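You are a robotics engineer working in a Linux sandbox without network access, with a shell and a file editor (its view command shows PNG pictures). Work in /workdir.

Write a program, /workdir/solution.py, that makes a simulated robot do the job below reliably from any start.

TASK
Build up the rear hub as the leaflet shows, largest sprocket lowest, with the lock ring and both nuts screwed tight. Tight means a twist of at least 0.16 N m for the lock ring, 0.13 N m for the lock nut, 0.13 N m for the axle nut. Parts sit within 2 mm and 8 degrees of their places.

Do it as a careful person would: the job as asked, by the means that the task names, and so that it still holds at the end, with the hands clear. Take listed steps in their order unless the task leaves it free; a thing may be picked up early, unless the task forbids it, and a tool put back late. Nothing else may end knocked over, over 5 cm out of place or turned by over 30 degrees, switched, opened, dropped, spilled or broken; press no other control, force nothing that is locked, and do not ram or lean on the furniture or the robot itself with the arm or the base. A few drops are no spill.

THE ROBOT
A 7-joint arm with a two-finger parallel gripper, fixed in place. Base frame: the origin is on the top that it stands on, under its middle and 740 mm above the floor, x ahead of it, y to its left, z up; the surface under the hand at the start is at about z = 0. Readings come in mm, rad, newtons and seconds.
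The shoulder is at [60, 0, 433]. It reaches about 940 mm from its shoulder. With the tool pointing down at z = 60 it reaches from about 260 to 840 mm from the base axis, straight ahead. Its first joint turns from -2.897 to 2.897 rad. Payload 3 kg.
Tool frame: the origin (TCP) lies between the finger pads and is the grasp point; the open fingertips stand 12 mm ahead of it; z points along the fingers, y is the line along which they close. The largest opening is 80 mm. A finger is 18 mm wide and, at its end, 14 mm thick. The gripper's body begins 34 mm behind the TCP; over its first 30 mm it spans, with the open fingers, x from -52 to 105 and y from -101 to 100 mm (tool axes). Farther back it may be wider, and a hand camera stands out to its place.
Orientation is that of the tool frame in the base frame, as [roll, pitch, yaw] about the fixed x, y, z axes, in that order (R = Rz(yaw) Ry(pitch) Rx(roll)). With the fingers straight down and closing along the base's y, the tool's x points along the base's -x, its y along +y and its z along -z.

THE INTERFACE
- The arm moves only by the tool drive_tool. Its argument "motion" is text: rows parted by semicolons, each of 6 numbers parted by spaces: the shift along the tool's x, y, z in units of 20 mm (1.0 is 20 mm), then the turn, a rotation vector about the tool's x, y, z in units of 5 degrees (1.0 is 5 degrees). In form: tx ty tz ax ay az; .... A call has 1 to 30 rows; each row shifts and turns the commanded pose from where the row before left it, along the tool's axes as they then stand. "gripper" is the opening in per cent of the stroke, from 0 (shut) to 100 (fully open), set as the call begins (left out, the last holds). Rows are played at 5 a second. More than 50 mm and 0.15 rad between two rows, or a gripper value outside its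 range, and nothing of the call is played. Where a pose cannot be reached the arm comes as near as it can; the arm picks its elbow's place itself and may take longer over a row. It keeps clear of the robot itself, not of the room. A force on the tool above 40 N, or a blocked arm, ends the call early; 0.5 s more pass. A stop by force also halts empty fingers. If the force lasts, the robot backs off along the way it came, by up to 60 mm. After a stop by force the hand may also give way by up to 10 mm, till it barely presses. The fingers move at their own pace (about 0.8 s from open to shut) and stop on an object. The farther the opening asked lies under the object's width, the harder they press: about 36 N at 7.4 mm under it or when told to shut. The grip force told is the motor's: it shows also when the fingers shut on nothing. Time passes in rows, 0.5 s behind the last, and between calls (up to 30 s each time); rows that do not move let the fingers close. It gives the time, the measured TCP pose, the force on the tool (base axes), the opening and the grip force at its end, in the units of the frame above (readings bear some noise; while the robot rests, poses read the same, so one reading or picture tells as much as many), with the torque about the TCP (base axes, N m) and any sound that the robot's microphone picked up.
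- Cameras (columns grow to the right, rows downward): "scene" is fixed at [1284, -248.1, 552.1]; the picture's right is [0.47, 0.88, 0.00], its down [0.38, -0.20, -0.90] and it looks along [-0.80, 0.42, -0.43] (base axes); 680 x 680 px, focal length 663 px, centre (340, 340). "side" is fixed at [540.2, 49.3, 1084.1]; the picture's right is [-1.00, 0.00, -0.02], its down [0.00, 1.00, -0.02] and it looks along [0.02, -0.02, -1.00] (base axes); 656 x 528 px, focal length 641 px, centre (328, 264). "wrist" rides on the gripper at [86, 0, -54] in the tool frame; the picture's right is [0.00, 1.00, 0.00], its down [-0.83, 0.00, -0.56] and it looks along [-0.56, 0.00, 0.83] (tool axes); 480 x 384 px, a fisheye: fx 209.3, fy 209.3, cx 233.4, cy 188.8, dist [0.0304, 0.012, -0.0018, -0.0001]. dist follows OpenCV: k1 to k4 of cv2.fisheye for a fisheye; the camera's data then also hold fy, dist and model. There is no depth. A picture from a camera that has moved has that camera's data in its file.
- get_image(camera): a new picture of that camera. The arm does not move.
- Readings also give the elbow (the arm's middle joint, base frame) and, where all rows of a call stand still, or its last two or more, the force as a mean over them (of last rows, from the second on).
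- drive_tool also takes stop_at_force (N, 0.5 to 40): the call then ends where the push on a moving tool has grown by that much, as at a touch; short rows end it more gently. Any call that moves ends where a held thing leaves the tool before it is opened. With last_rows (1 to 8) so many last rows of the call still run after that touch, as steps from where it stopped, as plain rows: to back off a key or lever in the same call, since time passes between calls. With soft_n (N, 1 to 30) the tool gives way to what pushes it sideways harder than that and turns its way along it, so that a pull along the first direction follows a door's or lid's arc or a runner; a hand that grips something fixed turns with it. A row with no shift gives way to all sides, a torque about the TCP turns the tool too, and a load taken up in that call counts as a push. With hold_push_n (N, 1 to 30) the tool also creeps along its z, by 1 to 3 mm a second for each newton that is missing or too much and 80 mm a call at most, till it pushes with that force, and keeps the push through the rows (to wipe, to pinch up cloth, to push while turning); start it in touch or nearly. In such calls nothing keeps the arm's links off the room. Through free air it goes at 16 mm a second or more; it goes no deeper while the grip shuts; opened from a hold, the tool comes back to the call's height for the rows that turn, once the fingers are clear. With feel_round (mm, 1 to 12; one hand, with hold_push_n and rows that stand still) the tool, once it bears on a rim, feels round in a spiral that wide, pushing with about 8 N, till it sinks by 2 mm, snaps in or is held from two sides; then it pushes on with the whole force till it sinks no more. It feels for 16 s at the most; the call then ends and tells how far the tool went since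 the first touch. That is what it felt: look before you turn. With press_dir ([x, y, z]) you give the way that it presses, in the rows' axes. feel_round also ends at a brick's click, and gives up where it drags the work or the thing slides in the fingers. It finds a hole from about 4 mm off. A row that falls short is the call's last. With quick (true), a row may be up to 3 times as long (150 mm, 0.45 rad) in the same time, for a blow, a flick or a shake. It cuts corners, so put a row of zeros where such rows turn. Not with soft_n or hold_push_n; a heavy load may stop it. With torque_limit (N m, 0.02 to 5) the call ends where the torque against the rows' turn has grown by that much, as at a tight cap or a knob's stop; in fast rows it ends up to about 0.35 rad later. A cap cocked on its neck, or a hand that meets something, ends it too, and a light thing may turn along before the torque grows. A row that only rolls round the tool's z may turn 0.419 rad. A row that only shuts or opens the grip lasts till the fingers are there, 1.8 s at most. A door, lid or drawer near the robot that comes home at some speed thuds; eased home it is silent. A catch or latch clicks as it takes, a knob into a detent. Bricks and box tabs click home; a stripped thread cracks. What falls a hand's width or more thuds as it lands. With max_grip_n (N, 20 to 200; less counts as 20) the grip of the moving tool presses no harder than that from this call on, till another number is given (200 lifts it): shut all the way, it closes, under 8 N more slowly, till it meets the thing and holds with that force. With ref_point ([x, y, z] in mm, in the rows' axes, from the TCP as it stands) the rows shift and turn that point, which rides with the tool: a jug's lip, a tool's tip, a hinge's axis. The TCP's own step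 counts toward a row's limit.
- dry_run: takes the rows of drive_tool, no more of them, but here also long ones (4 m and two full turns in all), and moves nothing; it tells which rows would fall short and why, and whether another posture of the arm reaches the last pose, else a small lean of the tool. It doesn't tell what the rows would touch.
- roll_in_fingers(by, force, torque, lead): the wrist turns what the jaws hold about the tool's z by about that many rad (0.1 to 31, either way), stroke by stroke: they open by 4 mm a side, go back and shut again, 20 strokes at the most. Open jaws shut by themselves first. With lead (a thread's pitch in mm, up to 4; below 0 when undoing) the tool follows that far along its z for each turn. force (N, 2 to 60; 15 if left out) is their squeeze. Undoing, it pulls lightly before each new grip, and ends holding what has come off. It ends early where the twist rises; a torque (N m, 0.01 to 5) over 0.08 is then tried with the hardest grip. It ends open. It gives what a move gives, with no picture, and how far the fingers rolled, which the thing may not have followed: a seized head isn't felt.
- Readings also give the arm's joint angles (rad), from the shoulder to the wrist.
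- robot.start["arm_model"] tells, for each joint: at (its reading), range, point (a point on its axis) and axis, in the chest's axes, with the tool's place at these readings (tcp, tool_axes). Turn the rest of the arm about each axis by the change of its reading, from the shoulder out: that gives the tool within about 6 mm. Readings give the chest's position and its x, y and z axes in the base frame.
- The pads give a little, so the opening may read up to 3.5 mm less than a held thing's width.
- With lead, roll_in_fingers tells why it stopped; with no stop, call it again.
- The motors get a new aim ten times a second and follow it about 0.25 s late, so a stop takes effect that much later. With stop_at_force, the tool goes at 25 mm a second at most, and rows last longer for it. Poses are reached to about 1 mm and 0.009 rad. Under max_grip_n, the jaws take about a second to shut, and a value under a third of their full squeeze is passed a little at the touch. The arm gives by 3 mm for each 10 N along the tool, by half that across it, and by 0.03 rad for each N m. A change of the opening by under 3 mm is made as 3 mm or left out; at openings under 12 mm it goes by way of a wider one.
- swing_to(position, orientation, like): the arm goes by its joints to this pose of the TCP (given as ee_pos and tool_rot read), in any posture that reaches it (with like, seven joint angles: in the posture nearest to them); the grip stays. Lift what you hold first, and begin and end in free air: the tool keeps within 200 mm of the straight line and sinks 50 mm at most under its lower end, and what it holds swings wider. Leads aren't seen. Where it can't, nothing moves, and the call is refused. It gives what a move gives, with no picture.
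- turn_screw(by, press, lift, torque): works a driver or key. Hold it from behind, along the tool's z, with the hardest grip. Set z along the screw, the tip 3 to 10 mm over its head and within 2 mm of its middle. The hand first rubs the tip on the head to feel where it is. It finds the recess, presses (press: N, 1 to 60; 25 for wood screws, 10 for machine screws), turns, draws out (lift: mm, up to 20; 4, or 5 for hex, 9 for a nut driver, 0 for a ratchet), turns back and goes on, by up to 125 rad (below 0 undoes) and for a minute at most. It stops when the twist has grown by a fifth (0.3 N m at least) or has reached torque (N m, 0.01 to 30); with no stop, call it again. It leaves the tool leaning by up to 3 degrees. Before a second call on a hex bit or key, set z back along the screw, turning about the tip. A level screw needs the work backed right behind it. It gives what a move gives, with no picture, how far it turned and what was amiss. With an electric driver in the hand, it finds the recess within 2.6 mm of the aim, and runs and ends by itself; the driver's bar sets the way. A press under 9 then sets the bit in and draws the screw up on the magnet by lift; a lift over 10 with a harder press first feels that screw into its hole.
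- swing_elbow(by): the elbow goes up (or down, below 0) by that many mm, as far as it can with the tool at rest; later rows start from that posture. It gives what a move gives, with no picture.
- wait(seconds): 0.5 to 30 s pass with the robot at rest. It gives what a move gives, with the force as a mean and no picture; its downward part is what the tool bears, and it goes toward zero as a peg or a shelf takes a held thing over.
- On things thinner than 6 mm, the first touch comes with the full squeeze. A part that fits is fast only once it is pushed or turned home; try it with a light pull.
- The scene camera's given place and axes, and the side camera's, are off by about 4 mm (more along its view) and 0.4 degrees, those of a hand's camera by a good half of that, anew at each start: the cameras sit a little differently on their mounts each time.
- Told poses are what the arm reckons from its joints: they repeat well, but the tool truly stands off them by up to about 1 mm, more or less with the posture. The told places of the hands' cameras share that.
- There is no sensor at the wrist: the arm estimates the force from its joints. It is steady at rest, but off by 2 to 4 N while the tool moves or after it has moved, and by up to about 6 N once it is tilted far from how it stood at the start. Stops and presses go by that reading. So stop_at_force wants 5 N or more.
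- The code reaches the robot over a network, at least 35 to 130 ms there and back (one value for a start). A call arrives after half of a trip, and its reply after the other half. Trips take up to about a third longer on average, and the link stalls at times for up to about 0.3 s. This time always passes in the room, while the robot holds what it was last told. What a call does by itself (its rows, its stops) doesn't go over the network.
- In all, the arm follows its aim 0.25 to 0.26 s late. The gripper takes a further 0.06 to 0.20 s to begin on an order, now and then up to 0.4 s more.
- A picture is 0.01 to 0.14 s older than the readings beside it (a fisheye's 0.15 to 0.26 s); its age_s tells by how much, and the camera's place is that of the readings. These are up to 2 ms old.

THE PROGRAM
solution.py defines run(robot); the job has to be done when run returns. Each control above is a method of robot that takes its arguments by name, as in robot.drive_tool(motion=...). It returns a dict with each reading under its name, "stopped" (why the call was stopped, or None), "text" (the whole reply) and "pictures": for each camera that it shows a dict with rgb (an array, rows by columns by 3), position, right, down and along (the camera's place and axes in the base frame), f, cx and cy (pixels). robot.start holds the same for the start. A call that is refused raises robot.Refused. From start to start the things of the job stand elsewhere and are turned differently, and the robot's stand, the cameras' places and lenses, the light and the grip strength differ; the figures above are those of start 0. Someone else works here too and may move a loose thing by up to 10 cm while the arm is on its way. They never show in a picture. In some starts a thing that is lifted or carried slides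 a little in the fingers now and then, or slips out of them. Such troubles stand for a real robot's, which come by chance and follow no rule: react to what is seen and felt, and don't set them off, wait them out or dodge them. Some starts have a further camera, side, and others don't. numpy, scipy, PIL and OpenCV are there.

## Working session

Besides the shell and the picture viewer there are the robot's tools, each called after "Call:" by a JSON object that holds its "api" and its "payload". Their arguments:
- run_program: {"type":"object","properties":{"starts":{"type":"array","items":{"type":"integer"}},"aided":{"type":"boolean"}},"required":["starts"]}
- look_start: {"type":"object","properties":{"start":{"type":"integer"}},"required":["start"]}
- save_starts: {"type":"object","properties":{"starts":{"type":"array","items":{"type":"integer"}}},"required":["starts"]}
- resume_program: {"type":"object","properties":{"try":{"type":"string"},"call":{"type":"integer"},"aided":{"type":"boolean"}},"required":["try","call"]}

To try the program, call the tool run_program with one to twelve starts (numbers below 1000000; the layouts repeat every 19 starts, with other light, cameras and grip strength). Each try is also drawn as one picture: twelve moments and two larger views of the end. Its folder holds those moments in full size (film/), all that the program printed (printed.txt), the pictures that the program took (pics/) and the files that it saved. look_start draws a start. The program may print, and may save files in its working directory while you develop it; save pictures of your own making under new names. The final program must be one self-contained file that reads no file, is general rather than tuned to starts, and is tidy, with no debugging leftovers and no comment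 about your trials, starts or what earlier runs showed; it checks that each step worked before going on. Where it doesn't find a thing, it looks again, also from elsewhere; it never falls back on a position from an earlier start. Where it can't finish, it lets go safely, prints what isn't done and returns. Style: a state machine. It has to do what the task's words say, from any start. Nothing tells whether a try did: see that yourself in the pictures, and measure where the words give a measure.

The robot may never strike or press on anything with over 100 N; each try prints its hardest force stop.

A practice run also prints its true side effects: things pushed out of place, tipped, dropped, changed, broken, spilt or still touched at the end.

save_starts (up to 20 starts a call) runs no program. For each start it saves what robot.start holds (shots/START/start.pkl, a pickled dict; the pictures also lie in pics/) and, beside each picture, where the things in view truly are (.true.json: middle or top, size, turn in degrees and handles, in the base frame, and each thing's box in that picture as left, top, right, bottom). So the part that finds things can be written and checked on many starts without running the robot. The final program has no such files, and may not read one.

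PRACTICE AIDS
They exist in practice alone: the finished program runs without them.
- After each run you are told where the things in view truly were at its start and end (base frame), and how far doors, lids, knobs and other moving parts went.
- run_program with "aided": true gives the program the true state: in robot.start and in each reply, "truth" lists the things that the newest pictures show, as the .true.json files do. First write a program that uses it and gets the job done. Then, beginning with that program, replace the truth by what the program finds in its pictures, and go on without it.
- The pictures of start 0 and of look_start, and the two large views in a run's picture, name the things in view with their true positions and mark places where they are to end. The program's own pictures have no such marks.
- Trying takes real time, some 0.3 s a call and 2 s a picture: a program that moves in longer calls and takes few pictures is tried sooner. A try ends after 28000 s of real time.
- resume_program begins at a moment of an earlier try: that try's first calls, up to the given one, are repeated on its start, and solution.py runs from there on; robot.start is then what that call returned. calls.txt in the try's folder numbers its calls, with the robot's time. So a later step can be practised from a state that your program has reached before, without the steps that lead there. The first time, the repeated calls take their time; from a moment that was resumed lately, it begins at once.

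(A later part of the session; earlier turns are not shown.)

```bash
cd /workdir && sed -n 1,420p src/60_job.py
```

```text
# ---------------------------------------------------------------- the job

BENCH = np.array([(-220, 40), (-220, -140), (-50, -150), (110, -150), (280, -140), (310, 50), (140, 50)])
STAGES = ((-20, -140), (50, -140), (120, -140), (130, -80), (190, -70), (250, -80), (255, -145))
SETBACKS_PER_PART = 9
SCANS_PER_PART = 3
DARK_NUT = 0.46


class Job:
    """A state machine: each state is a method that returns the next state."""

    def __init__(self, robot):
        self.arm = Arm(robot)
        self.room = self.arm.room
        self.parts, self.hub_shape = kit(), hub_shape()
        self.board = self.hub = None
        self.leaflet = leaflet_pose((0, -30, 0, 0))
        self.stack, self.spots, self.scans, self.misses = [], [], 0, 0
        self.part = self.held = self.last = self.trouble = None
        self.width, self.setbacks, self.presses, self.misfits = 0, 0, 0, 0

    def run(self):
        state = self.survey
        while state is not None:
            try:
                state = state()
            except (Trouble, self.arm.robot.Refused) as trouble:
                note('TROUBLE', trouble)
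                self.trouble, self.setbacks = trouble, self.setbacks + 1
                state = self.recover if self.setbacks <= SETBACKS_PER_PART else self.finish

    # ------------------------------------------------------------ what is where

    def furnish(self):
        things = self.room.things
        things['board'] = [box((-300, -180, 0), (300, 120, BOARD_TOP)).placed(self.board)]
        things['wall'] = [box((-2000, 560, -500), (2000, 760, 1500)).placed(self.board)]
        things['holders'] = [solid.placed(self.board) for solid in holders(self.parts)]
        things['leaflet'] = [box((-217, 0, -150), (217, 314, 6)).placed(self.board @ self.leaflet)]
        things['hub'] = [solid.placed(self.hub) for solid in self.hub_shape.solids]
        for part in self.parts:
            if part in self.stack:
                part.pose = self.hub @ pose((0, 0, part.seat), turn(EZ, part.phase))
            things[part.name] = [] if part.pose is None else [solid.placed(part.pose) for solid in part.solids]

    def blockers(self, picture, *skip):
        solids = self.room.solids(('table', 'column') + skip)
        if self.held is not None and self.part.name not in skip:
            solids += [solid.placed(picture.tool @ self.held) for solid in self.part.solids]
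        return solids

    def measure_hub(self, pictures):
        """The hub stands loose on the board: find where it is now."""
        hub, fits = shifted(self.hub, -self.hub[2, 3] * EZ), []
        sights = [Sight(picture, self.hub_shape, lambda x: hub @ pose(x[:3], turn(EZ, x[3])),
                        self.blockers(picture, 'hub', 'board', 'holders')) for picture in pictures]
        for spread in ((1.2, 1.2, 0.4, 0.5), (5, 5, 0.4, 4)):
            fits.append(Fit(sights, spread))
            note('hub', fits[-1])
            if fits[-1].score > 0.42:
                break
        fit = fits[-1] if fits[-1].score > 1.15 * fits[0].score else fits[0]
        if fit.score < 0.22:
            raise Trouble('the hub is not where it was')
        self.hub = sights[0].place(fit.x)
        self.furnish()

    def best_fit(self, pictures, starts, spread, bias=None, **options):
        """(score, pose) of the part from the best of the first guesses. A held part's poses are in the tool frame."""
        part, found = self.part, []
        blockers = [self.blockers(picture, part.name) for picture in pictures]
        for start in starts:
            guesses = [start if self.held is None else picture.tool @ start for picture in pictures]
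            fit = Fit([Sight(picture, part.shape, lambda x, T=T: T @ nudge(x), solids)
                       for picture, T, solids in zip(pictures, guesses, blockers)], spread, **options)
            found.append((fit.score * min(1, fit.support / 40) + (bias(start) if bias else 0), start @ nudge(fit.x), fit))
        best = max(found, key=lambda result: result[0])
        note('fit', part.name, best[0], best[2], 'of', len(found), np.sort([f[0] for f in found])[::-1][1:5])
        return best[:2]

    def respin(self, pictures, T):
        """After a mishap only its splines and holes tell which way round a sprocket is."""
        if not (self.part.teeth and self.setbacks):
            return T
        starts = [turned(T, EZ, spin) for spin in np.arange(0, 360 / np.gcd(self.part.teeth, 9), 3)]
        found = self.best_fit(pictures, starts, (0.3, 0.3, 0.3, 0.3, 0.3, 2), search=0)[1]
        note('respin', bearing((inverse(T) @ found)[:3, 0]))
        return found

    def aim_at(self, pictures, spread, grip):
        """Measure the part once more, and give the tool's pose for the grip."""
        part = self.part
        score, found = self.best_fit(pictures, [part.pose], spread)
        if score < 0.25:
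            raise Trouble('the %s is not where it was' % part.name)
        part.pose = self.respin(pictures, found)
        self.furnish()
        return found @ grip

    # ------------------------------------------------------------ states: getting to know the bench

    def set_board(self, board):
        self.board = self.hub = board
        for part in self.parts:
            part.pose = None if part.home is None else board @ part.home
        self.furnish()

    def survey(self):
        arm = self.arm
        found = [find_board(Picture(data), self.parts) for data in arm.robot.start['pictures'].values()]
        score, board = max(found, key=lambda result: result[0])
        self.set_board(board)
        over = [[pose(board[:3, 3] + 310 * EZ, turn(EZ, yaw) @ DOWN)] for yaw in range(0, 360, 30)]
        arm.go(arm.choose([(0.2 * gap(poses[0], arm.T)[1], poses) for poses in over])[1])
        picture = arm.look()
        score, board = find_board(picture, self.parts)
        self.set_board(board)
        fit = Fit(self.board_sights(picture, lambda x: board @ pose(x[:3], turn(EZ, x[3]))), (7, 7, 0.01, 2), search=5000)
        note('board', fit)
        self.set_board(fit.sights[0].place(fit.x))
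        return self.calibrate

    def board_sights(self, picture, place):
        sights = [Sight(picture, self.hub_shape, place)]
        for part in self.parts:
            if part.kind == 'spacer':
                sights.append(Sight(picture, part.shape, lambda x, part=part: place(x) @ part.home, self.room.things['hub']))
        return sights

    def calibrate(self):
        """Find how the wrist camera truly sits, from pictures of the hub as the hand rolls above it."""
        arm, board = self.arm, self.board
        sweeps = [[pose(board[:3, 3] + (TIP + 28) * EZ, turn(EZ, yaw + way * i) @ DOWN) for i in range(4)]
                  for yaw in range(0, 360, 20) for way in (-80, 80)]
        poses = arm.choose([(0.1 * gap(poses[0], arm.T)[1], poses) for poses in sweeps])[1]
        arm.go(poses)
        pictures = [arm.look()]
        for T in poses[1:]:
            arm.move(T, rest=1)
            pictures.append(arm.look())

        def seen_from(C):
            return lambda x: C @ inverse(nudge(x[4:])) @ inverse(C) @ board @ pose(x[:3], turn(EZ, x[3]))

        sights = [sight for picture in pictures for sight in self.board_sights(picture, seen_from(picture.T))]
        fit = Fit(sights, (2.5, 2.5, 0.2, 0.7, 1.8, 1.8, 1.8, 0.25, 0.25, 0.25), search=8000)
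        note('calibration', fit)
        arm.mount = arm.mount @ nudge(fit.x[4:])
        self.set_board(board @ pose(fit.x[:3], turn(EZ, fit.x[3])))
        for picture in pictures:
            picture.T = picture.tool @ arm.mount
        self.measure_leaflet(pictures)
        return self.next_part

    def measure_leaflet(self, pictures):
        """Where the leaflet can't be made out, the arm keeps well away from it."""
        sights = [Sight(picture, leaflet_shape(), lambda x: self.board @ leaflet_pose(x), self.room.things['hub']) for picture in pictures]
        fit = max((Fit(sights, (8, 6, 1.5, 0.7), (0, y, yaw, 0), most=200) for y in (-20, -7, 7, 20) for yaw in (-6, -2, 2, 6)),
                  key=lambda fit: fit.score)
        note('leaflet', fit)
        if fit.score > 0.62:
            self.leaflet = leaflet_pose(fit.x)
            self.furnish()

    def next_part(self):
        if self.parts[-1] in self.stack:
            return self.finish
        self.part = [part for part in self.parts if part not in self.stack and not part.skip][0]
        self.setbacks = self.presses = self.scans = self.misses = self.width = 0
        self.last = self.part.pose
        return self.fetch

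    def fetch(self):
        part = self.part
        if part.pose is None:
            return self.search
        if part.home is not None and self.setbacks:
            home = self.board @ part.home
            stands = part.disc and abs(part.pose[2, 3] - home[2, 3]) < 4 and abs(part.pose[:3, 2] @ home[:3, 2]) > 0.993
            if not stands or self.setbacks % 4 == 0:
                return self.take_fallen
        return {'plate': self.pinch_plate, 'cog': self.take_cog, 'spacer': self.take_spacer}.get(part.kind, self.take_upright)

    # ------------------------------------------------------------ states: finding a loose part

    def scan(self):
        """Look down on the bench and note where small things lie."""
        pictures, blockers = [], []
        self.scans += 1
        if self.scans > SCANS_PER_PART:
            raise Trouble('the %s is nowhere to be seen' % self.part.name)
        for x, y in BENCH + RNG.uniform(-45, 45, (len(BENCH), 2)) * (self.scans > 1):
            eyes = apply(self.board, [(x, y, 200), (x, y - 40, 240), (0.7 * x, y - 40, 290)])
            try:
                picture = self.arm.view(apply(self.board, (x, y, 0)), eyes)
            except Trouble:
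                continue
            pictures.append(picture)
            blockers.append(self.room.solids(('table', 'board')) + picture_hand(picture))
        self.spots = find_spots(pictures, blockers, self.board, SMALL_SPOTS if self.part.small else SPACER_SPOTS)
        self.misses = 0
        note('spots', [(round(float(s), 2), look, *apply(inverse(self.board), p)[:2].astype(int).tolist()) for s, look, p in self.spots[:12]])
        return self.search

    def close_ups(self, point):
        """Pictures of a point on the bench from two sides."""
        arm, options = self.arm, []
        balls, solids = arm.balls(), self.room.solids(('table', self.part.name))
        outward = np.cross(EZ, point - arm.kin.shoulder)
        for height, lean in itertools.product((48, 80, 130), (0, 18, 35)):
            hovers = np.array([pose(point, turn(outward, -lean) @ turn(EZ, yaw) @ DOWN) @ pose((0, 0, -height))
                               for yaw in range(0, 360, 20)])
            free = self.room.hand_clearance(hovers, balls) > 8
            blind = [hidden(point + circle(6, 4, 6), (T @ arm.mount)[:3, 3], solids).mean() for T in hovers]
            for first, span in itertools.product(range(0, 18, 2), (-6, 6, -4, 4, -2, 2)):
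                way = (first + np.arange(0, span + np.sign(span), np.sign(span))) % 18
                if free[way].all() and arm.kin.stretch(hovers[first]) < 0.99:
                    cost = height / 100 + lean / 50 + (6 - abs(span)) / 8 + blind[way[0]] + blind[way[-1]]
                    options.append((cost + 0.1 * gap(hovers[first], arm.T)[1], list(hovers[way[[0, -1]]])))
        return self.look_twice(arm.choose(options, 2.3)[1])

    def look_twice(self, poses):
        self.arm.go(poses)
        first = self.arm.look()
        self.arm.approach(poses[1])
        return [first, self.arm.look()]

    def resting(self, part, point, R):
        """The pose in which the part, turned so, rests on the board or the table at this point."""
        edges = apply(inverse(self.board), point * (1, 1, 0) + part.shape.sharp[:, 0] @ R.T)
        return pose((*point[:2], (ground(edges) - edges[:, 2]).max() - 0.3), R)

    def is_borne(self, part, T):
        """Whether the part could lie so: on the ground, and propped up if it is aslant."""
        edges = apply(T, part.shape.sharp[:, 0])
        apart = self.room.distance(edges, (part.name,))
        touching = edges[apart < 2.0, 2]
        aslant = 0.25 < abs(T[2, 2]) < 0.975
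        return apart.min() > -3 and len(touching) > 0 and (not aslant or np.ptp(touching) > 4)

    def recognise(self, part, point, pictures):
        """(score, pose) of the part, if it were the thing at this point."""
        blockers = [self.blockers(picture, part.name) for picture in pictures]

        def fit_from(T, spread, **options):
            sights = [Sight(picture, part.shape, lambda x: T @ nudge(x), solids) for picture, solids in zip(pictures, blockers)]
            fit = Fit(sights, spread, most=250, **options)
            found = T @ nudge(fit.x)
            return fit.score * min(1, fit.support / 70) * (1 if self.is_borne(part, found) else 0.75), found, fit

        def best(results, count=1):
            return sorted(results, key=lambda result: -result[0])[:count]

        spins, spin = ([turn(EZ, a) for a in (0, 20, 40)], 8) if part.kind == 'nut' else ([np.eye(3)], 0.01)
        leans = [turn(self.board[:3, :3] @ heading(a), tilt) for a in range(0, 360, 45) for tilt in (20, 45, 90)]
        if part.below != part.above:
            leans += [turn(EX, 180)]
        starts = [self.resting(part, point, R @ S) for R in leans for S in spins[::2]]
        if part.home is not None:
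            starts += [shifted(T, up * EZ) for T in starts[::3] + [self.resting(part, point, np.eye(3))] for up in (8, 16)]
        others = best((fit_from(T, (3, 3, 2.5, 8, 8, 1.5 * spin), search=500, rounds=1) for T in starts), 4)
        other, = best(fit_from(T, (1, 1, 1, 4, 4, spin), search=500) for _, T, _ in others)
        flat, = best(fit_from(self.resting(part, p, S), (3, 3, 0.7, 0.01, 0.01, spin)) for S in spins for p in (point, other[1][:3, 3]))
        note(part.name, 'flat', flat[0], flat[2], apply(inverse(self.board), flat[1][:3, 3]))
        note('   other', other[0], other[2], apply(inverse(self.board), other[1][:3, 3]), 'tilt', angle_between(other[1][:3, 2], EZ))
        if other[0] < flat[0] + 0.03:
            return flat[0], self.resting(part, flat[1][:3, 3], flat[1][:3, :3])
        return other[0], other[1] @ pose(R=turn(EX, 180 * (other[1][2, 2] < 0 and part.below == part.above)))

    def enter_nut(self, score, T, pictures):
        """The darker of the loose nuts is the lock nut; only a nut that lies flat shows its shade well."""
        shade = side_shade(pictures, T)
        note('shade', shade)
        shade = shade if T[2, 2] > 0.99 else np.clip(shade, DARK_NUT - 0.02, DARK_NUT + 0.02)
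        nuts = [part for part in self.parts if part.kind == 'nut' and part not in self.stack]
        seen = [(score, shade, T)] + [(nut.trust, nut.shade, nut.pose) for nut in nuts if nut.pose is not None and gap(nut.pose, T)[0] > 8]
        seen = sorted(sorted(seen, key=lambda nut: -nut[0])[:len(nuts)], key=lambda nut: nut[1])
        seen.insert(len(seen) if len(seen) == len(nuts) or shade < DARK_NUT else 0, (0.0, 0.0, None))
        for nut, found in zip(nuts, seen):
            nut.trust, nut.shade, nut.pose = found

    def identify(self, point, candidates):
        """Look closely at a spot; tells whether one of the candidates lies there."""
        pictures = self.close_ups(point)
        score, T, part = max(((*self.recognise(part, point, pictures), part) for part in candidates), key=lambda result: result[0])
        if score < 0.42:
            return False
        note('FOUND', part.name, score)
        if part.kind == 'nut':
            self.enter_nut(score, T, pictures)
        elif part.pose is None or score > part.trust:
            part.trust, part.pose = score, T
        self.furnish()
        return True

    def is_known(self, point):
        """Whether a part whose place is known lies at this point of the bench."""
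        return any(solid.distance(np.array([[*point[:2], part.pose[2, 3]]]))[0] < 7
                   for part in self.parts for solid in self.room.things[part.name])

    def loose(self):
        """The parts to look out for."""
        if not self.part.small:
            return [self.part]
        return [part for part in self.parts if part not in self.stack and (part.home is None or part is self.part)]

    def search(self):
        """Find the loose parts: each clear spot of the last scan is looked at closely."""
        loose = self.loose()
        self.spots = [spot for spot in self.spots if (spot[1] != 'red') == self.part.small and not self.is_known(spot[2])]
        more = any(part.pose is None for part in loose) and self.spots and self.spots[0][0] > 0.5
        if self.part.pose is not None and not more:
            return self.fetch
        if not self.spots or self.misses >= 3 + self.scans:
            return self.scan
        point = self.spots[0][2]
        self.spots = [spot for spot in self.spots if np.linalg.norm(spot[2] - point) > 12]
        try:
            self.misses += not self.identify(point, [part for part in loose if part.name != 'lock nut'])
        except Trouble:
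            self.misses += 1
        return self.search

    def look_round(self, centre, sides):
        """Pictures of a place on the bench from these sides of the board, and from above."""
        pictures = []
        for out in [self.board[:3, :3] @ heading(side) for side in sides] + [0 * EZ]:
            eyes = [centre + far * out + height * EZ for far, height in ((120, 150), (110, 190), (80, 240), (30, 290))]
            try:
                pictures.append(self.arm.view(centre, eyes if out.any() else eyes[1:]))
            except Trouble:
                continue
        if not pictures:
            raise Trouble('the arm can not look at the bench')
        return pictures

    def search_disc(self):
        """Look for a disc round where it last was, then all over the bench."""
        part, home = self.part, self.board @ self.part.home
        last = self.last[:3, 3] * (1, 1, 0)
        places = [last, last] + sorted(apply(self.board, np.c_[BENCH, 0 * BENCH[:, 0]]), key=lambda p: np.linalg.norm(p - last))
        if self.scans >= len(places):
            raise Trouble('the %s is nowhere to be seen' % part.name)
        centre = places[self.scans] + 35 * EZ
        pictures = self.look_round(centre, (135, 225, 315) if self.scans == 1 else (90, 270))
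        self.scans += 1
        blockers = [self.room.solids(('table', 'board', 'holders')) + picture_hand(picture) for picture in pictures]
        guesses = [self.last, home] + DiscFinder(part, pictures, blockers).search(*fallen_guesses(part, self.board, centre))
        starts = [turned(T, EZ, spin) for T in guesses for spin in part.spins]
        _, found = self.best_fit(pictures, starts, (2.5, 2.5, 2.5, 4, 4, 3), search=1000, most=300)
        score, found = self.best_fit(pictures, [turned(found, EZ, spin) for spin in part.spins], (1, 1, 1, 2, 2, 2))
        note('disc at', score, apply(inverse(self.board), found[:3, 3]), 'tilt', angle_between(found[:3, 2], EZ))
        if score < 0.36:
            return self.search_disc
        self.scans = 0
        part.pose = turned(found, EX, 180 * (found[:3, 2] @ (EZ + 0.15 * home[:3, 2]) < 0))
        self.furnish()
        return self.fetch

    # ------------------------------------------------------------ states: picking up

    def holding(self):
        """Whether the fingers stand as far apart as the part is wide; a pad may sink between teeth or into rubber."""
        slack = 15 if self.part.disc else 9 if self.part.soft else 3.5
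        return max(0.6, self.width - slack) < self.arm.opening < self.width + 3

    def is_pinched(self):
        """Whether a disc is held by its faces."""
        return self.part.disc and self.width < 3

    def close_on(self, width, lift):
        """Shut the fingers on so much of the part, and lift it."""
        arm, part = self.arm, self.part
        self.width, self.misfits = width, 0
        arm.grip(width - 2.8 if part.soft else 0, 3)
        note('gripped', arm.opening, arm.reply['finger_force'], (inverse(arm.T) @ part.pose)[:3, 3])
        if not self.holding():
            raise Trouble('the fingers have missed the %s' % part.name)
        held = inverse(arm.T) @ part.pose
        if self.is_pinched():
            held = pose(held[:3, 3] * (1, 0, 1), axes(np.sign(held[1, 2]) * EY, held[:3, 0]))
        elif width > part.radius:
            held[1, 3] = 0
        self.held, part.pose = held, None
        self.furnish()
        arm.load, arm.level = load_balls(part, held), self.is_pinched()
        heights = np.linspace(0, lift, 13)
        clear = self.room.hand_clearance([shifted(arm.aim, height * EZ) for height in heights], hand_balls(arm.opening))
        lift = max(5, heights[np.cumprod(clear >= min(clear[0], 0)).astype(bool)][-1])
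        arm.move(*[shifted(arm.aim, share * lift * EZ) for share in (0.1, 0.3, 1)], step=30)

    def pinch_plate(self):
        arm, part = self.arm, self.part
        options = []
        for flip, off in itertools.product((1, -1), (0, -15, 15, -25, 25)):
            grip = face_grip(part, bearing(part.pose[2, :2]) + off, flip)
            T, across = part.pose @ grip, part.pose[:3, 2]
            poses = [shifted(T, 32 * EZ + side * 65 * across) for side in (-1, 1)] + [shifted(T, 32 * EZ), T, shifted(T, 110 * EZ)]
            if self.room.hand_clearance(poses, hand_balls(18), (part.name,)).min() > 3:
                options.append((abs(off) / 50, poses, grip))
        _, poses, grip = arm.choose(options)
        arm.go(poses)
        pictures = [arm.look()]
        arm.move(poses[1], rest=1, opening=18)
        pictures.append(arm.look())
        T = self.aim_at(pictures, (1.5, 1.5, 1, 1, 0.3, 2), grip)
        arm.move(shifted(T, 32 * EZ))
        arm.settle(T, 0.35)
        self.close_on(2 * part.below, 110)
        return self.thread_plate

    def rim_reach(self, most):
        """How far the fingertips may stand under the part while it is let onto the splines."""
        floor = max(other.seat + other.above for other in self.stack if other.kind != 'spacer')
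        return float(np.clip(157 - floor, 4.2, most))

    def take_across(self, grips, width):
```

```bash
cd /workdir && sed -n 420,760p src/60_job.py
```

```text
    def take_across(self, grips, width):
        """Grip the part across its diameter with the best of the (cost, grip)s."""
        arm, part = self.arm, self.part
        opening = min(80, width + 14)
        rise = 12 + (part.radius if abs(part.pose[2, 2]) < 0.5 else 2)
        options = []
        for cost, grip in grips:
            T = part.pose @ grip
            way = [shifted(T, height * EZ) for height in np.linspace(0, rise, 4)]
            clear = self.room.hand_clearance(way, hand_balls(opening), (part.name,)).min()
            low = self.lowest(0, min(80, width + 8), grip) if clear > 1.5 else None
            if low is not None:
                options.append((cost + 0.1 * max(0, 6 - clear) + 0.1 * max(0, low - max(155, part.seat + 0.5)), [way[-1], T], grip))
        _, poses, grip = arm.choose(options)
        if arm.opening < opening - 3:
            arm.grip(opening)
        arm.go(poses)
        arm.grip(opening)
        arm.settle(self.aim_at([arm.look()], (1.5, 1.5, 0.7, 1, 1, 2), grip), 0.35)
        self.close_on(width, rise)

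    def take_cog(self):
        part = self.part
        up = bearing(part.pose[2, :2])
        arounds = [a for a in valleys(part) + 90 if abs((a - up + 180) % 360 - 180) < 25]
        reach = self.rim_reach(12)
        self.take_across([(abs(lean + 2 * reach - 78) / 60 + abs((a - up + 180) % 360 - 180) / 60, rim_grip(a, lean, reach))
                          for a in arounds for lean in range(50, 76, 5)], 2 * part.radius)
        return self.thread_ring

    def take_spacer(self):
        self.take_across([(abs(lean - 50) / 60 + abs(off) / 200, rim_grip(side + off, lean, self.rim_reach(9)))
                          for side in (90, 270) for off in (0, 15, -15, 30, -30, 45, -45) for lean in (42, 46, 50, 55)], 41)
        return self.thread_ring

    def small_opening(self):
        return 2 * self.part.radius + (10 if self.part.kind == 'nut' else 8)

    def plan_small(self, grips, opening):
        """The way to a small part for the best of the (cost, grip)s, that grip and the opening; None if none will do."""
        arm, part = self.arm, self.part
        balls, grips = hand_balls(opening), sorted(grips, key=lambda option: option[0])
        for first in range(0, min(len(grips), 150), 30):
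            options = []
            for cost, grip in grips[first:first + 30]:
                T = part.pose @ grip
                hover = T @ pose((0, 0, -40))
                clear = self.room.hand_clearance([between(T, hover, s) for s in (0.1, 0.3, 0.55, 1)], balls, (part.name,)).min()
                for roll, back in ((100, 0), (-100, 0), (50, 0), (-50, 0), (50, 50), (-50, 50), (0, 50)) if clear > 1 else ():
                    aside = hover @ pose((0, 0, -back), turn(EZ, roll))
                    if self.room.hand_clearance([between(hover, aside, s) for s in (0.35, 0.7, 1)], balls).min() > min(6, clear):
                        extra = 0.2 * max(0, 3 - clear) + 30 / (abs(roll) + 40) + back / 200 + 0.1 * gap(aside, arm.T)[1]
                        options.append((cost + extra, [aside, hover, T, shifted(T, 60 * EZ)], grip, opening))
            try:
                return arm.choose(sorted(options, key=lambda option: option[0])[:60])[1:]
            except Trouble:
                continue
        return None

    def take_small(self, poses, grip, opening):
        """Look at a small part from two sides and take it."""
        arm, part = self.arm, self.part
        arm.grip(opening)
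        tilt = 0.01 if part.pose[2, 2] > 0.995 else 3
        T = self.aim_at(self.look_twice(poses), (1.5, 1.5, 0.7 + tilt / 3, tilt, tilt, 5 if part.kind == 'nut' else 0.01), grip)
        arm.approach(T @ pose((0, 0, -25)))
        arm.settle(T, 0.35, -7 * T[:3, 2])
        self.close_on(2 * part.radius, 60)

    def take_upright(self):
        part, opening = self.part, self.small_opening()
        grips = [(0, grip) for grip in upright_grips(part) if self.arm.kin.stretch(part.pose @ grip) < 0.985
                 and self.room.hand_clearance(part.pose @ grip, hand_balls(opening), (part.name,))[0] > 0.5]
        plan = self.plan_small(grips, opening) if part.pose[2, 2] > 0.995 else None
        if plan is None:
            return self.take_slanted
        self.take_small(*plan)
        return self.carry

    def rate_slanted(self, opening, offset):
        """(cost, grip)s for the small part as it lies, each as deep as there is room, the hand offset along its jaws."""
        part, grips = self.part, []
        shut = hand_balls(2 * part.radius)
        balls = np.vstack([hand_balls(opening), shut[np.abs(shut[:, 2] - 4) < 8]])
        for shallow in slanted_grips(part):
            deeper = np.array([shallow @ pose((0, 0, reach)) for reach in np.arange(-1, 7.1, 0.5)])
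            stretch = self.arm.kin.stretch(part.pose @ deeper[6])
            if stretch > 0.995 or pad_overlap(part, deeper[-1]) < 1.5:
                continue
            clear = self.room.hand_clearance(part.pose @ deeper @ pose((0, offset, 0)), balls, (part.name,))
            options = [(4 * max(0, 1 - pad_overlap(part, grip) / 5) + abs(inverse(grip)[0, 3]) / 12 + off_flats(part, grip) / 2
                        + 20 * max(0, stretch - 0.96) + standing_pose(part, grip, shut)[0], grip @ pose((0, offset, 0)))
                       for grip in deeper[np.cumprod(clear > 0.8).astype(bool)][::-4] if pad_overlap(part, grip) > 1.5]
            grips += [min(options, key=lambda option: option[0])] if options else []
        return grips

    def take_slanted(self):
        """Take a small part that lies tilted, on its side or far out, to stand it on the board.
        Where there is no room for the hand over it, the wide open jaws gather it in from one side."""
        part, opening = self.part, self.small_opening()
        plan = self.plan_small(self.rate_slanted(opening, 0), opening)
        if plan is None:
            plan = self.plan_small([grip for side in (-1, 1) for grip in self.rate_slanted(80, side * (36.5 - part.radius))], 80)
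        if plan is None:
            raise Trouble('the %s lies out of reach' % part.name)
        self.take_small(*plan)
        return self.stand_up

    def rate_leaned(self, grip_at, leans):
        """(cost, grip)s from all round a thin part, each reaching as far under it as there is room; their width and opening.
        Where there is no room under the part, the fingertips press on the ground."""
        part, rated = self.part, []
        across = grip_at is diameter_grip
        width = 2 * part.radius if across else part.radius - 16.4
        opening, most = min(80, width + (8 if across else 10)), self.rim_reach(7) if across and not part.small else 4.5
        reaches, balls = np.r_[np.linspace(most, 3.5, 3), part.below + 1.7], hand_balls(opening)
        for towards, side, lean in itertools.product(valleys(part), (90,) if across else (90, -90), leans):
            grips = np.array([grip_at(part, towards, side, lean, reach) for reach in reaches])
            tools = part.pose @ grips
            tools[-1, 2, 3] += 3
            free = np.flatnonzero(self.room.hand_clearance(tools, balls, (part.name,)) > (1.5, 1.5, 1.5, 0.5))
            stretch = self.arm.kin.stretch(tools[0])
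            if len(free) and stretch < 0.995:
                rated.append(((0, 0.1, 0.3, 0.8)[free[0]] + abs(lean - leans[0]) / 30 + 10 * max(0, stretch - 0.9), grips[free[0]]))
        return rated, width, opening

    def rate_pinches(self):
        part = self.part
        grips = [face_grip(part, around, flip) for around in range(0, 360, 10) for flip in (1, -1)]
        clear = self.room.hand_clearance(part.pose @ np.array(grips), hand_balls(14), (part.name,))
        return [(1 + (part.pose @ grip)[2, 2], grip) for grip, room in zip(grips, clear) if room > 2], 2 * part.below, 14

    def fallen_grips(self):
        """The kinds of grip for a thin part that has left its holder, the most useful first."""
        part, upright = self.part, (0, 10, -10, 20, -20, 30)
        if part.kind in ('cog', 'spacer'):
            yield self.rate_leaned(diameter_grip, (45, 53, 60))
        if part.disc:
            yield self.rate_pinches()
            yield self.rate_leaned(edge_grip, (45, 53, 38))
        if part.kind != 'plate':
            yield self.rate_leaned(diameter_grip, upright)
        if not part.small:
            yield self.rate_leaned(edge_grip, upright)

    def take_fallen(self):
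        """Take a disc, a spacer or the washer as it lies."""
        arm, part = self.arm, self.part
        for grips, width, opening in self.fallen_grips():
            plan = self.plan_small(grips, opening)
            note('fallen', len(grips), width, plan is not None)
            if plan is not None:
                break
        else:
            raise Trouble('the %s lies out of reach' % part.name)
        arm.grip(opening)
        T = self.aim_at(self.look_twice(plan[0]), (1.5, 1.5, 1, 2, 2, 2 if part.disc else 0.01), plan[1])
        note('grip', plan[1][:3, 3], plan[1][:3, 2], 'tool z', T[:3, 2])
        arm.approach(T @ pose((0, 0, -25)))
        last_way = -3.5 * T[:3, 2] if width < 3 else 3.5 * EZ
        arm.settle(shifted(T, last_way), 0.35, -7 * T[:3, 2])
        stopped = arm.drive(shifted(arm.aim, -last_way), step=1, stop_at_force=6)
        note('touch', stopped, arm.T[:3, 3] - T[:3, 3], arm.reply['force'])
        self.close_on(width, 90 if T[2, 3] > 100 else 60)
        return self.carry

    def plan_slot(self, opening):
        """The way down into a free slot with the held disc, and back out of it."""
        arm, part = self.arm, self.part
        up, options = bearing(-self.held[2, :2]), []
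        slots = [other for other in self.parts if other.disc and (other is part or other in self.stack)]
        for slot, yaw, off in itertools.product(slots, (0, 180), (0, -15, 15, -30, 30)):
            standing = pose((*slot.home[:2, 3], 9 + part.radius), turn(EZ, yaw) @ turn(EX, 90) @ turn(EZ, 90 - up + off))
            T = self.board @ standing @ inverse(self.held)
            poses = [shifted(T, 45 * EZ), T, T @ pose((0, 0, -35))]
            if self.room.hand_clearance(poses, hand_balls(opening)).min() > 1.5:
                options.append(((slot.radius - part.radius) / 40 + abs(off) / 40 + 0.1 * gap(T, arm.T)[1], poses))
        return arm.choose(options)[1]

    def stand_in_slot(self):
        """Stand a disc that can't be threaded as it is held in a free slot, to take it anew."""
        arm, part = self.arm, self.part
        self.misfits = -1
        if not self.is_pinched():
            self.measure_held([arm.look()])
        opening = min(80, self.width + 10)
        poses = self.plan_slot(opening)
        arm.go(poses)
        T, height = poses[1], 28
        for shift in (0, 0.9, -0.9, 1.8, -1.8, 2.7, -2.7, 3.6, -3.6):
            arm.settle(shifted(T, shift * self.board[:3, 1] + height * EZ), 0.3, 2 * EZ)
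            arm.push(height + 4, 5)
            height = arm.T[2, 3] - T[2, 3] + 3
            note('slot', shift, height - 3, arm.reply['force'], arm.opening)
            if height < 14.5:
                break
        else:
            arm.move(poses[0])
            raise Trouble('the %s does not go into a slot' % part.name)
        part.pose = arm.T @ self.held
        arm.grip(opening)
        self.let_go()
        arm.move(arm.aim @ pose((0, 0, -35)), step=15)
        return self.locate

    def stages(self):
        """(cost, point of the board)s where the held part can be laid down: the thin ones go on top of holders."""
        part = self.part
        if not part.small:
            blocks = [(0.2 * i, (*other.home[:2, 3], 25)) for i, other in enumerate(self.parts[:2]) if other in self.stack]
            return blocks + [(0.1, (x, 40.5, 28)) for x in (147.5, 222.5) if part.kind == 'plate']
        points = apply(self.board, [(x, y, 16) for x, y in STAGES])
        return [(max(0, 60 - room) / 30, (x, y, BOARD_TOP))
                for (x, y), point, room in zip(STAGES, points, self.room.distance(points, ('table', 'board')))
                if room > 35 and self.arm.kin.stretch(pose(point, DOWN)) < 0.95]

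    def stand_up(self):
        """Set the held part down on its base at a place where it can be taken well."""
        arm, part = self.arm, self.part
        _, tool = standing_pose(part, inverse(self.held), hand_balls(arm.opening))
        opening, options = min(80, self.width + 13), []
        for (cost, point), yaw in itertools.product(self.stages(), range(0, 360, 30)):
            T = self.board @ pose(point, turn(EZ, yaw)) @ tool
            if self.room.hand_clearance(shifted(T, 5 * EZ), hand_balls(opening))[0] > 4:
                options.append((cost + 0.1 * gap(T, arm.T)[1], [shifted(T, 40 * EZ), T]))
        above, T = arm.choose(options)[1]
        arm.go([above, T])
        arm.settle(shifted(T, 4 * EZ), 0.5)
        stopped = arm.push(4.5, 5, 1)
        note('set down', stopped, arm.T[:3, 3] - T[:3, 3])
        laid = arm.T @ self.held
        arm.grip(opening)
        self.let_go()
        arm.move(shifted(arm.aim, 35 * EZ))
        self.presses += 1
        if not part.small:
            part.pose = laid
            return self.locate
        if not self.identify(laid[:3, 3], [part]) or self.presses > 4:
            raise Trouble('the %s does not stand where it was put' % part.name)
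        return self.fetch

    def carry(self):
        """Go on with what is in the hand."""
        part = self.part
        lean = angle_between(self.held[:3, 2], -EZ)
        if part.small:
            return self.onto_axle if lean < 5.7 else self.stand_up
        if self.is_pinched():
            return self.thread_plate if part.kind == 'plate' and self.misfits < 1 else self.stand_in_slot
        if lean < 34.5:
            return self.stand_up
        return self.stand_in_slot if part.disc and (self.width < part.radius or self.misfits > 1) else self.thread_ring

    def let_go(self):
        self.held, self.arm.load, self.arm.level = None, np.zeros((0, 4)), False

    # ------------------------------------------------------------ states: onto the axle

    def measure_small(self, picture):
        """Where a small part sits in the fingers; its size is left free, so that it tells nothing of the depth.
        Tells whether it is there at all: the jaws hardly feel the soft seal."""
        part, held = self.part, self.held

        def place(x):
            return pose(held[:3, 3] + x[:3], rotmat(np.radians(x[3:6])) @ held[:3, :3])

        sight = Sight(picture, part.shape, lambda x: picture.tool @ place(x) @ np.diag([1 + x[6]] * 3 + [1]), self.blockers(picture, part.name))
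        spin = 4 if part.kind == 'nut' else 0.01
        close, wide = (Fit([sight], (0.3 * size, 0.5, 0.7 * size, 1, 2 * size, spin, 0.03), search=3000) for size in (1, 4))
        note('held', close, place(close.x)[:3, 3])
        note('wide', wide, place(wide.x)[:3, 3])
        if wide.score > max(0.35, close.score + 0.08):
            self.held = place(wide.x * (1, 0, 1, 0, 1, 1, 0))
        elif close.score > 0.3:
            self.held = place(close.x * (1, 0, 1, 0, 0, 1, 0))
        return not part.soft or self.arm.reply['finger_force'] > 1.5 or max(close.score, wide.score) > 0.25

    def onto_axle(self):
        """Bring a small part over the axle's tip, and look at both."""
        arm, part = self.arm, self.part
        above, options = TIP + part.below + 5, []
        for phase, roll in itertools.product(range(0, 360, 30), (-90, 90)):
            poses = [self.tool_for(above, phase + roll), self.tool_for(above, phase), self.tool_for(part.seat, phase)]
            options.append((0.1 * gap(poses[0], arm.T)[1], poses, phase))
        _, poses, part.phase = arm.choose(options)
        pictures = self.look_twice(poses)
        self.measure_hub(pictures)
        if not self.measure_small(pictures[-1]):
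            raise Trouble('the %s is not in the hand' % part.name)
        return self.slide_on

    def slide_on(self):
        """Push the part down the axle; where it lands on the tip, feel round for it."""
        arm, part = self.arm, self.part
        into_freehub = part.seat < COLLAR
        entry = (RIM if into_freehub else TIP) + part.below
        if into_freehub:
            arm.move(self.tool_for(TIP + part.below + 5, part.phase), self.tool_for(entry + 8, part.phase), step=20)
        arm.settle(self.tool_for(entry + 2.5, part.phase))
        stopped = arm.push(entry + 3.5 - part.seat)
        note('pushed', stopped, self.held_on_hub(), 'entry', entry, 'seat', part.seat, arm.reply['force'], arm.opening)
        if self.held_on_hub()[2] > entry + (1.5 if into_freehub else -4):
            arm.feel(3 + min(self.setbacks, 2))
            note('felt', self.held_on_hub(), arm.reply['stopped'][:60])
            if self.held_on_hub()[2] > entry + (1.5 if into_freehub else -3):
                raise Trouble('the %s does not go on' % part.name)
        part.pose = arm.T @ self.held
        arm.grip(self.small_opening())
        self.let_go()
        return self.screw_down if part.twist else self.check_on_axle

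    def over_axle(self, height):
        """The tool pointing down the axle with its fingertips at this height, rolled as it is now."""
        return pose(apply(self.hub, (0, 0, height + 12)), axes(-EZ, self.arm.aim[:3, 0]))

    def screw_down(self):
        """Run the ring or nut down its thread until the twist rises, and tighten it well past what is asked.
        Jaws that slip over a tight nut's corners roll on without a stop."""
        arm, part = self.arm, self.part
        height, reach = part.pose[2, 3] - self.hub[2, 3], min(part.below, part.above) - 1.5
        felt, why = 0, ''
        for _ in range(8):
            arm.settle(self.over_axle(max(height, part.seat) - reach), 0.5, 2 * EZ)
            firm = 'twist' in why
            rolled, why = arm.roll(0.6, 40, part.twist + 0.14) if firm else arm.roll(15, 15, part.twist + 0.05)
            note('rolled', rolled, why, 'height', height, 'tcp', apply(inverse(self.hub), arm.T[:3, 3]))
            height -= rolled * THREAD_PITCH / (2 * np.pi)
            felt += 'twist' in why
            if felt == 2 or 'nothing' in why or (felt and not firm and not why):
                break
        part.tight = felt > 0
        return self.check_on_axle

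    def find_on_axle(self, picture):
        """(score, height) of a small part on the axle: on its seat unless it shows clearly higher up."""
        part, found = self.part, []
        blockers = self.blockers(picture, part.name)
        for height, spin in itertools.product(np.arange(part.seat, TIP + part.below, 2.5), (0, 20, 40) if part.kind == 'nut' else (0,)):
            start = self.hub @ pose((0, 0, height), turn(EZ, spin))
            tilt = 0.5 if height == part.seat else 4
```

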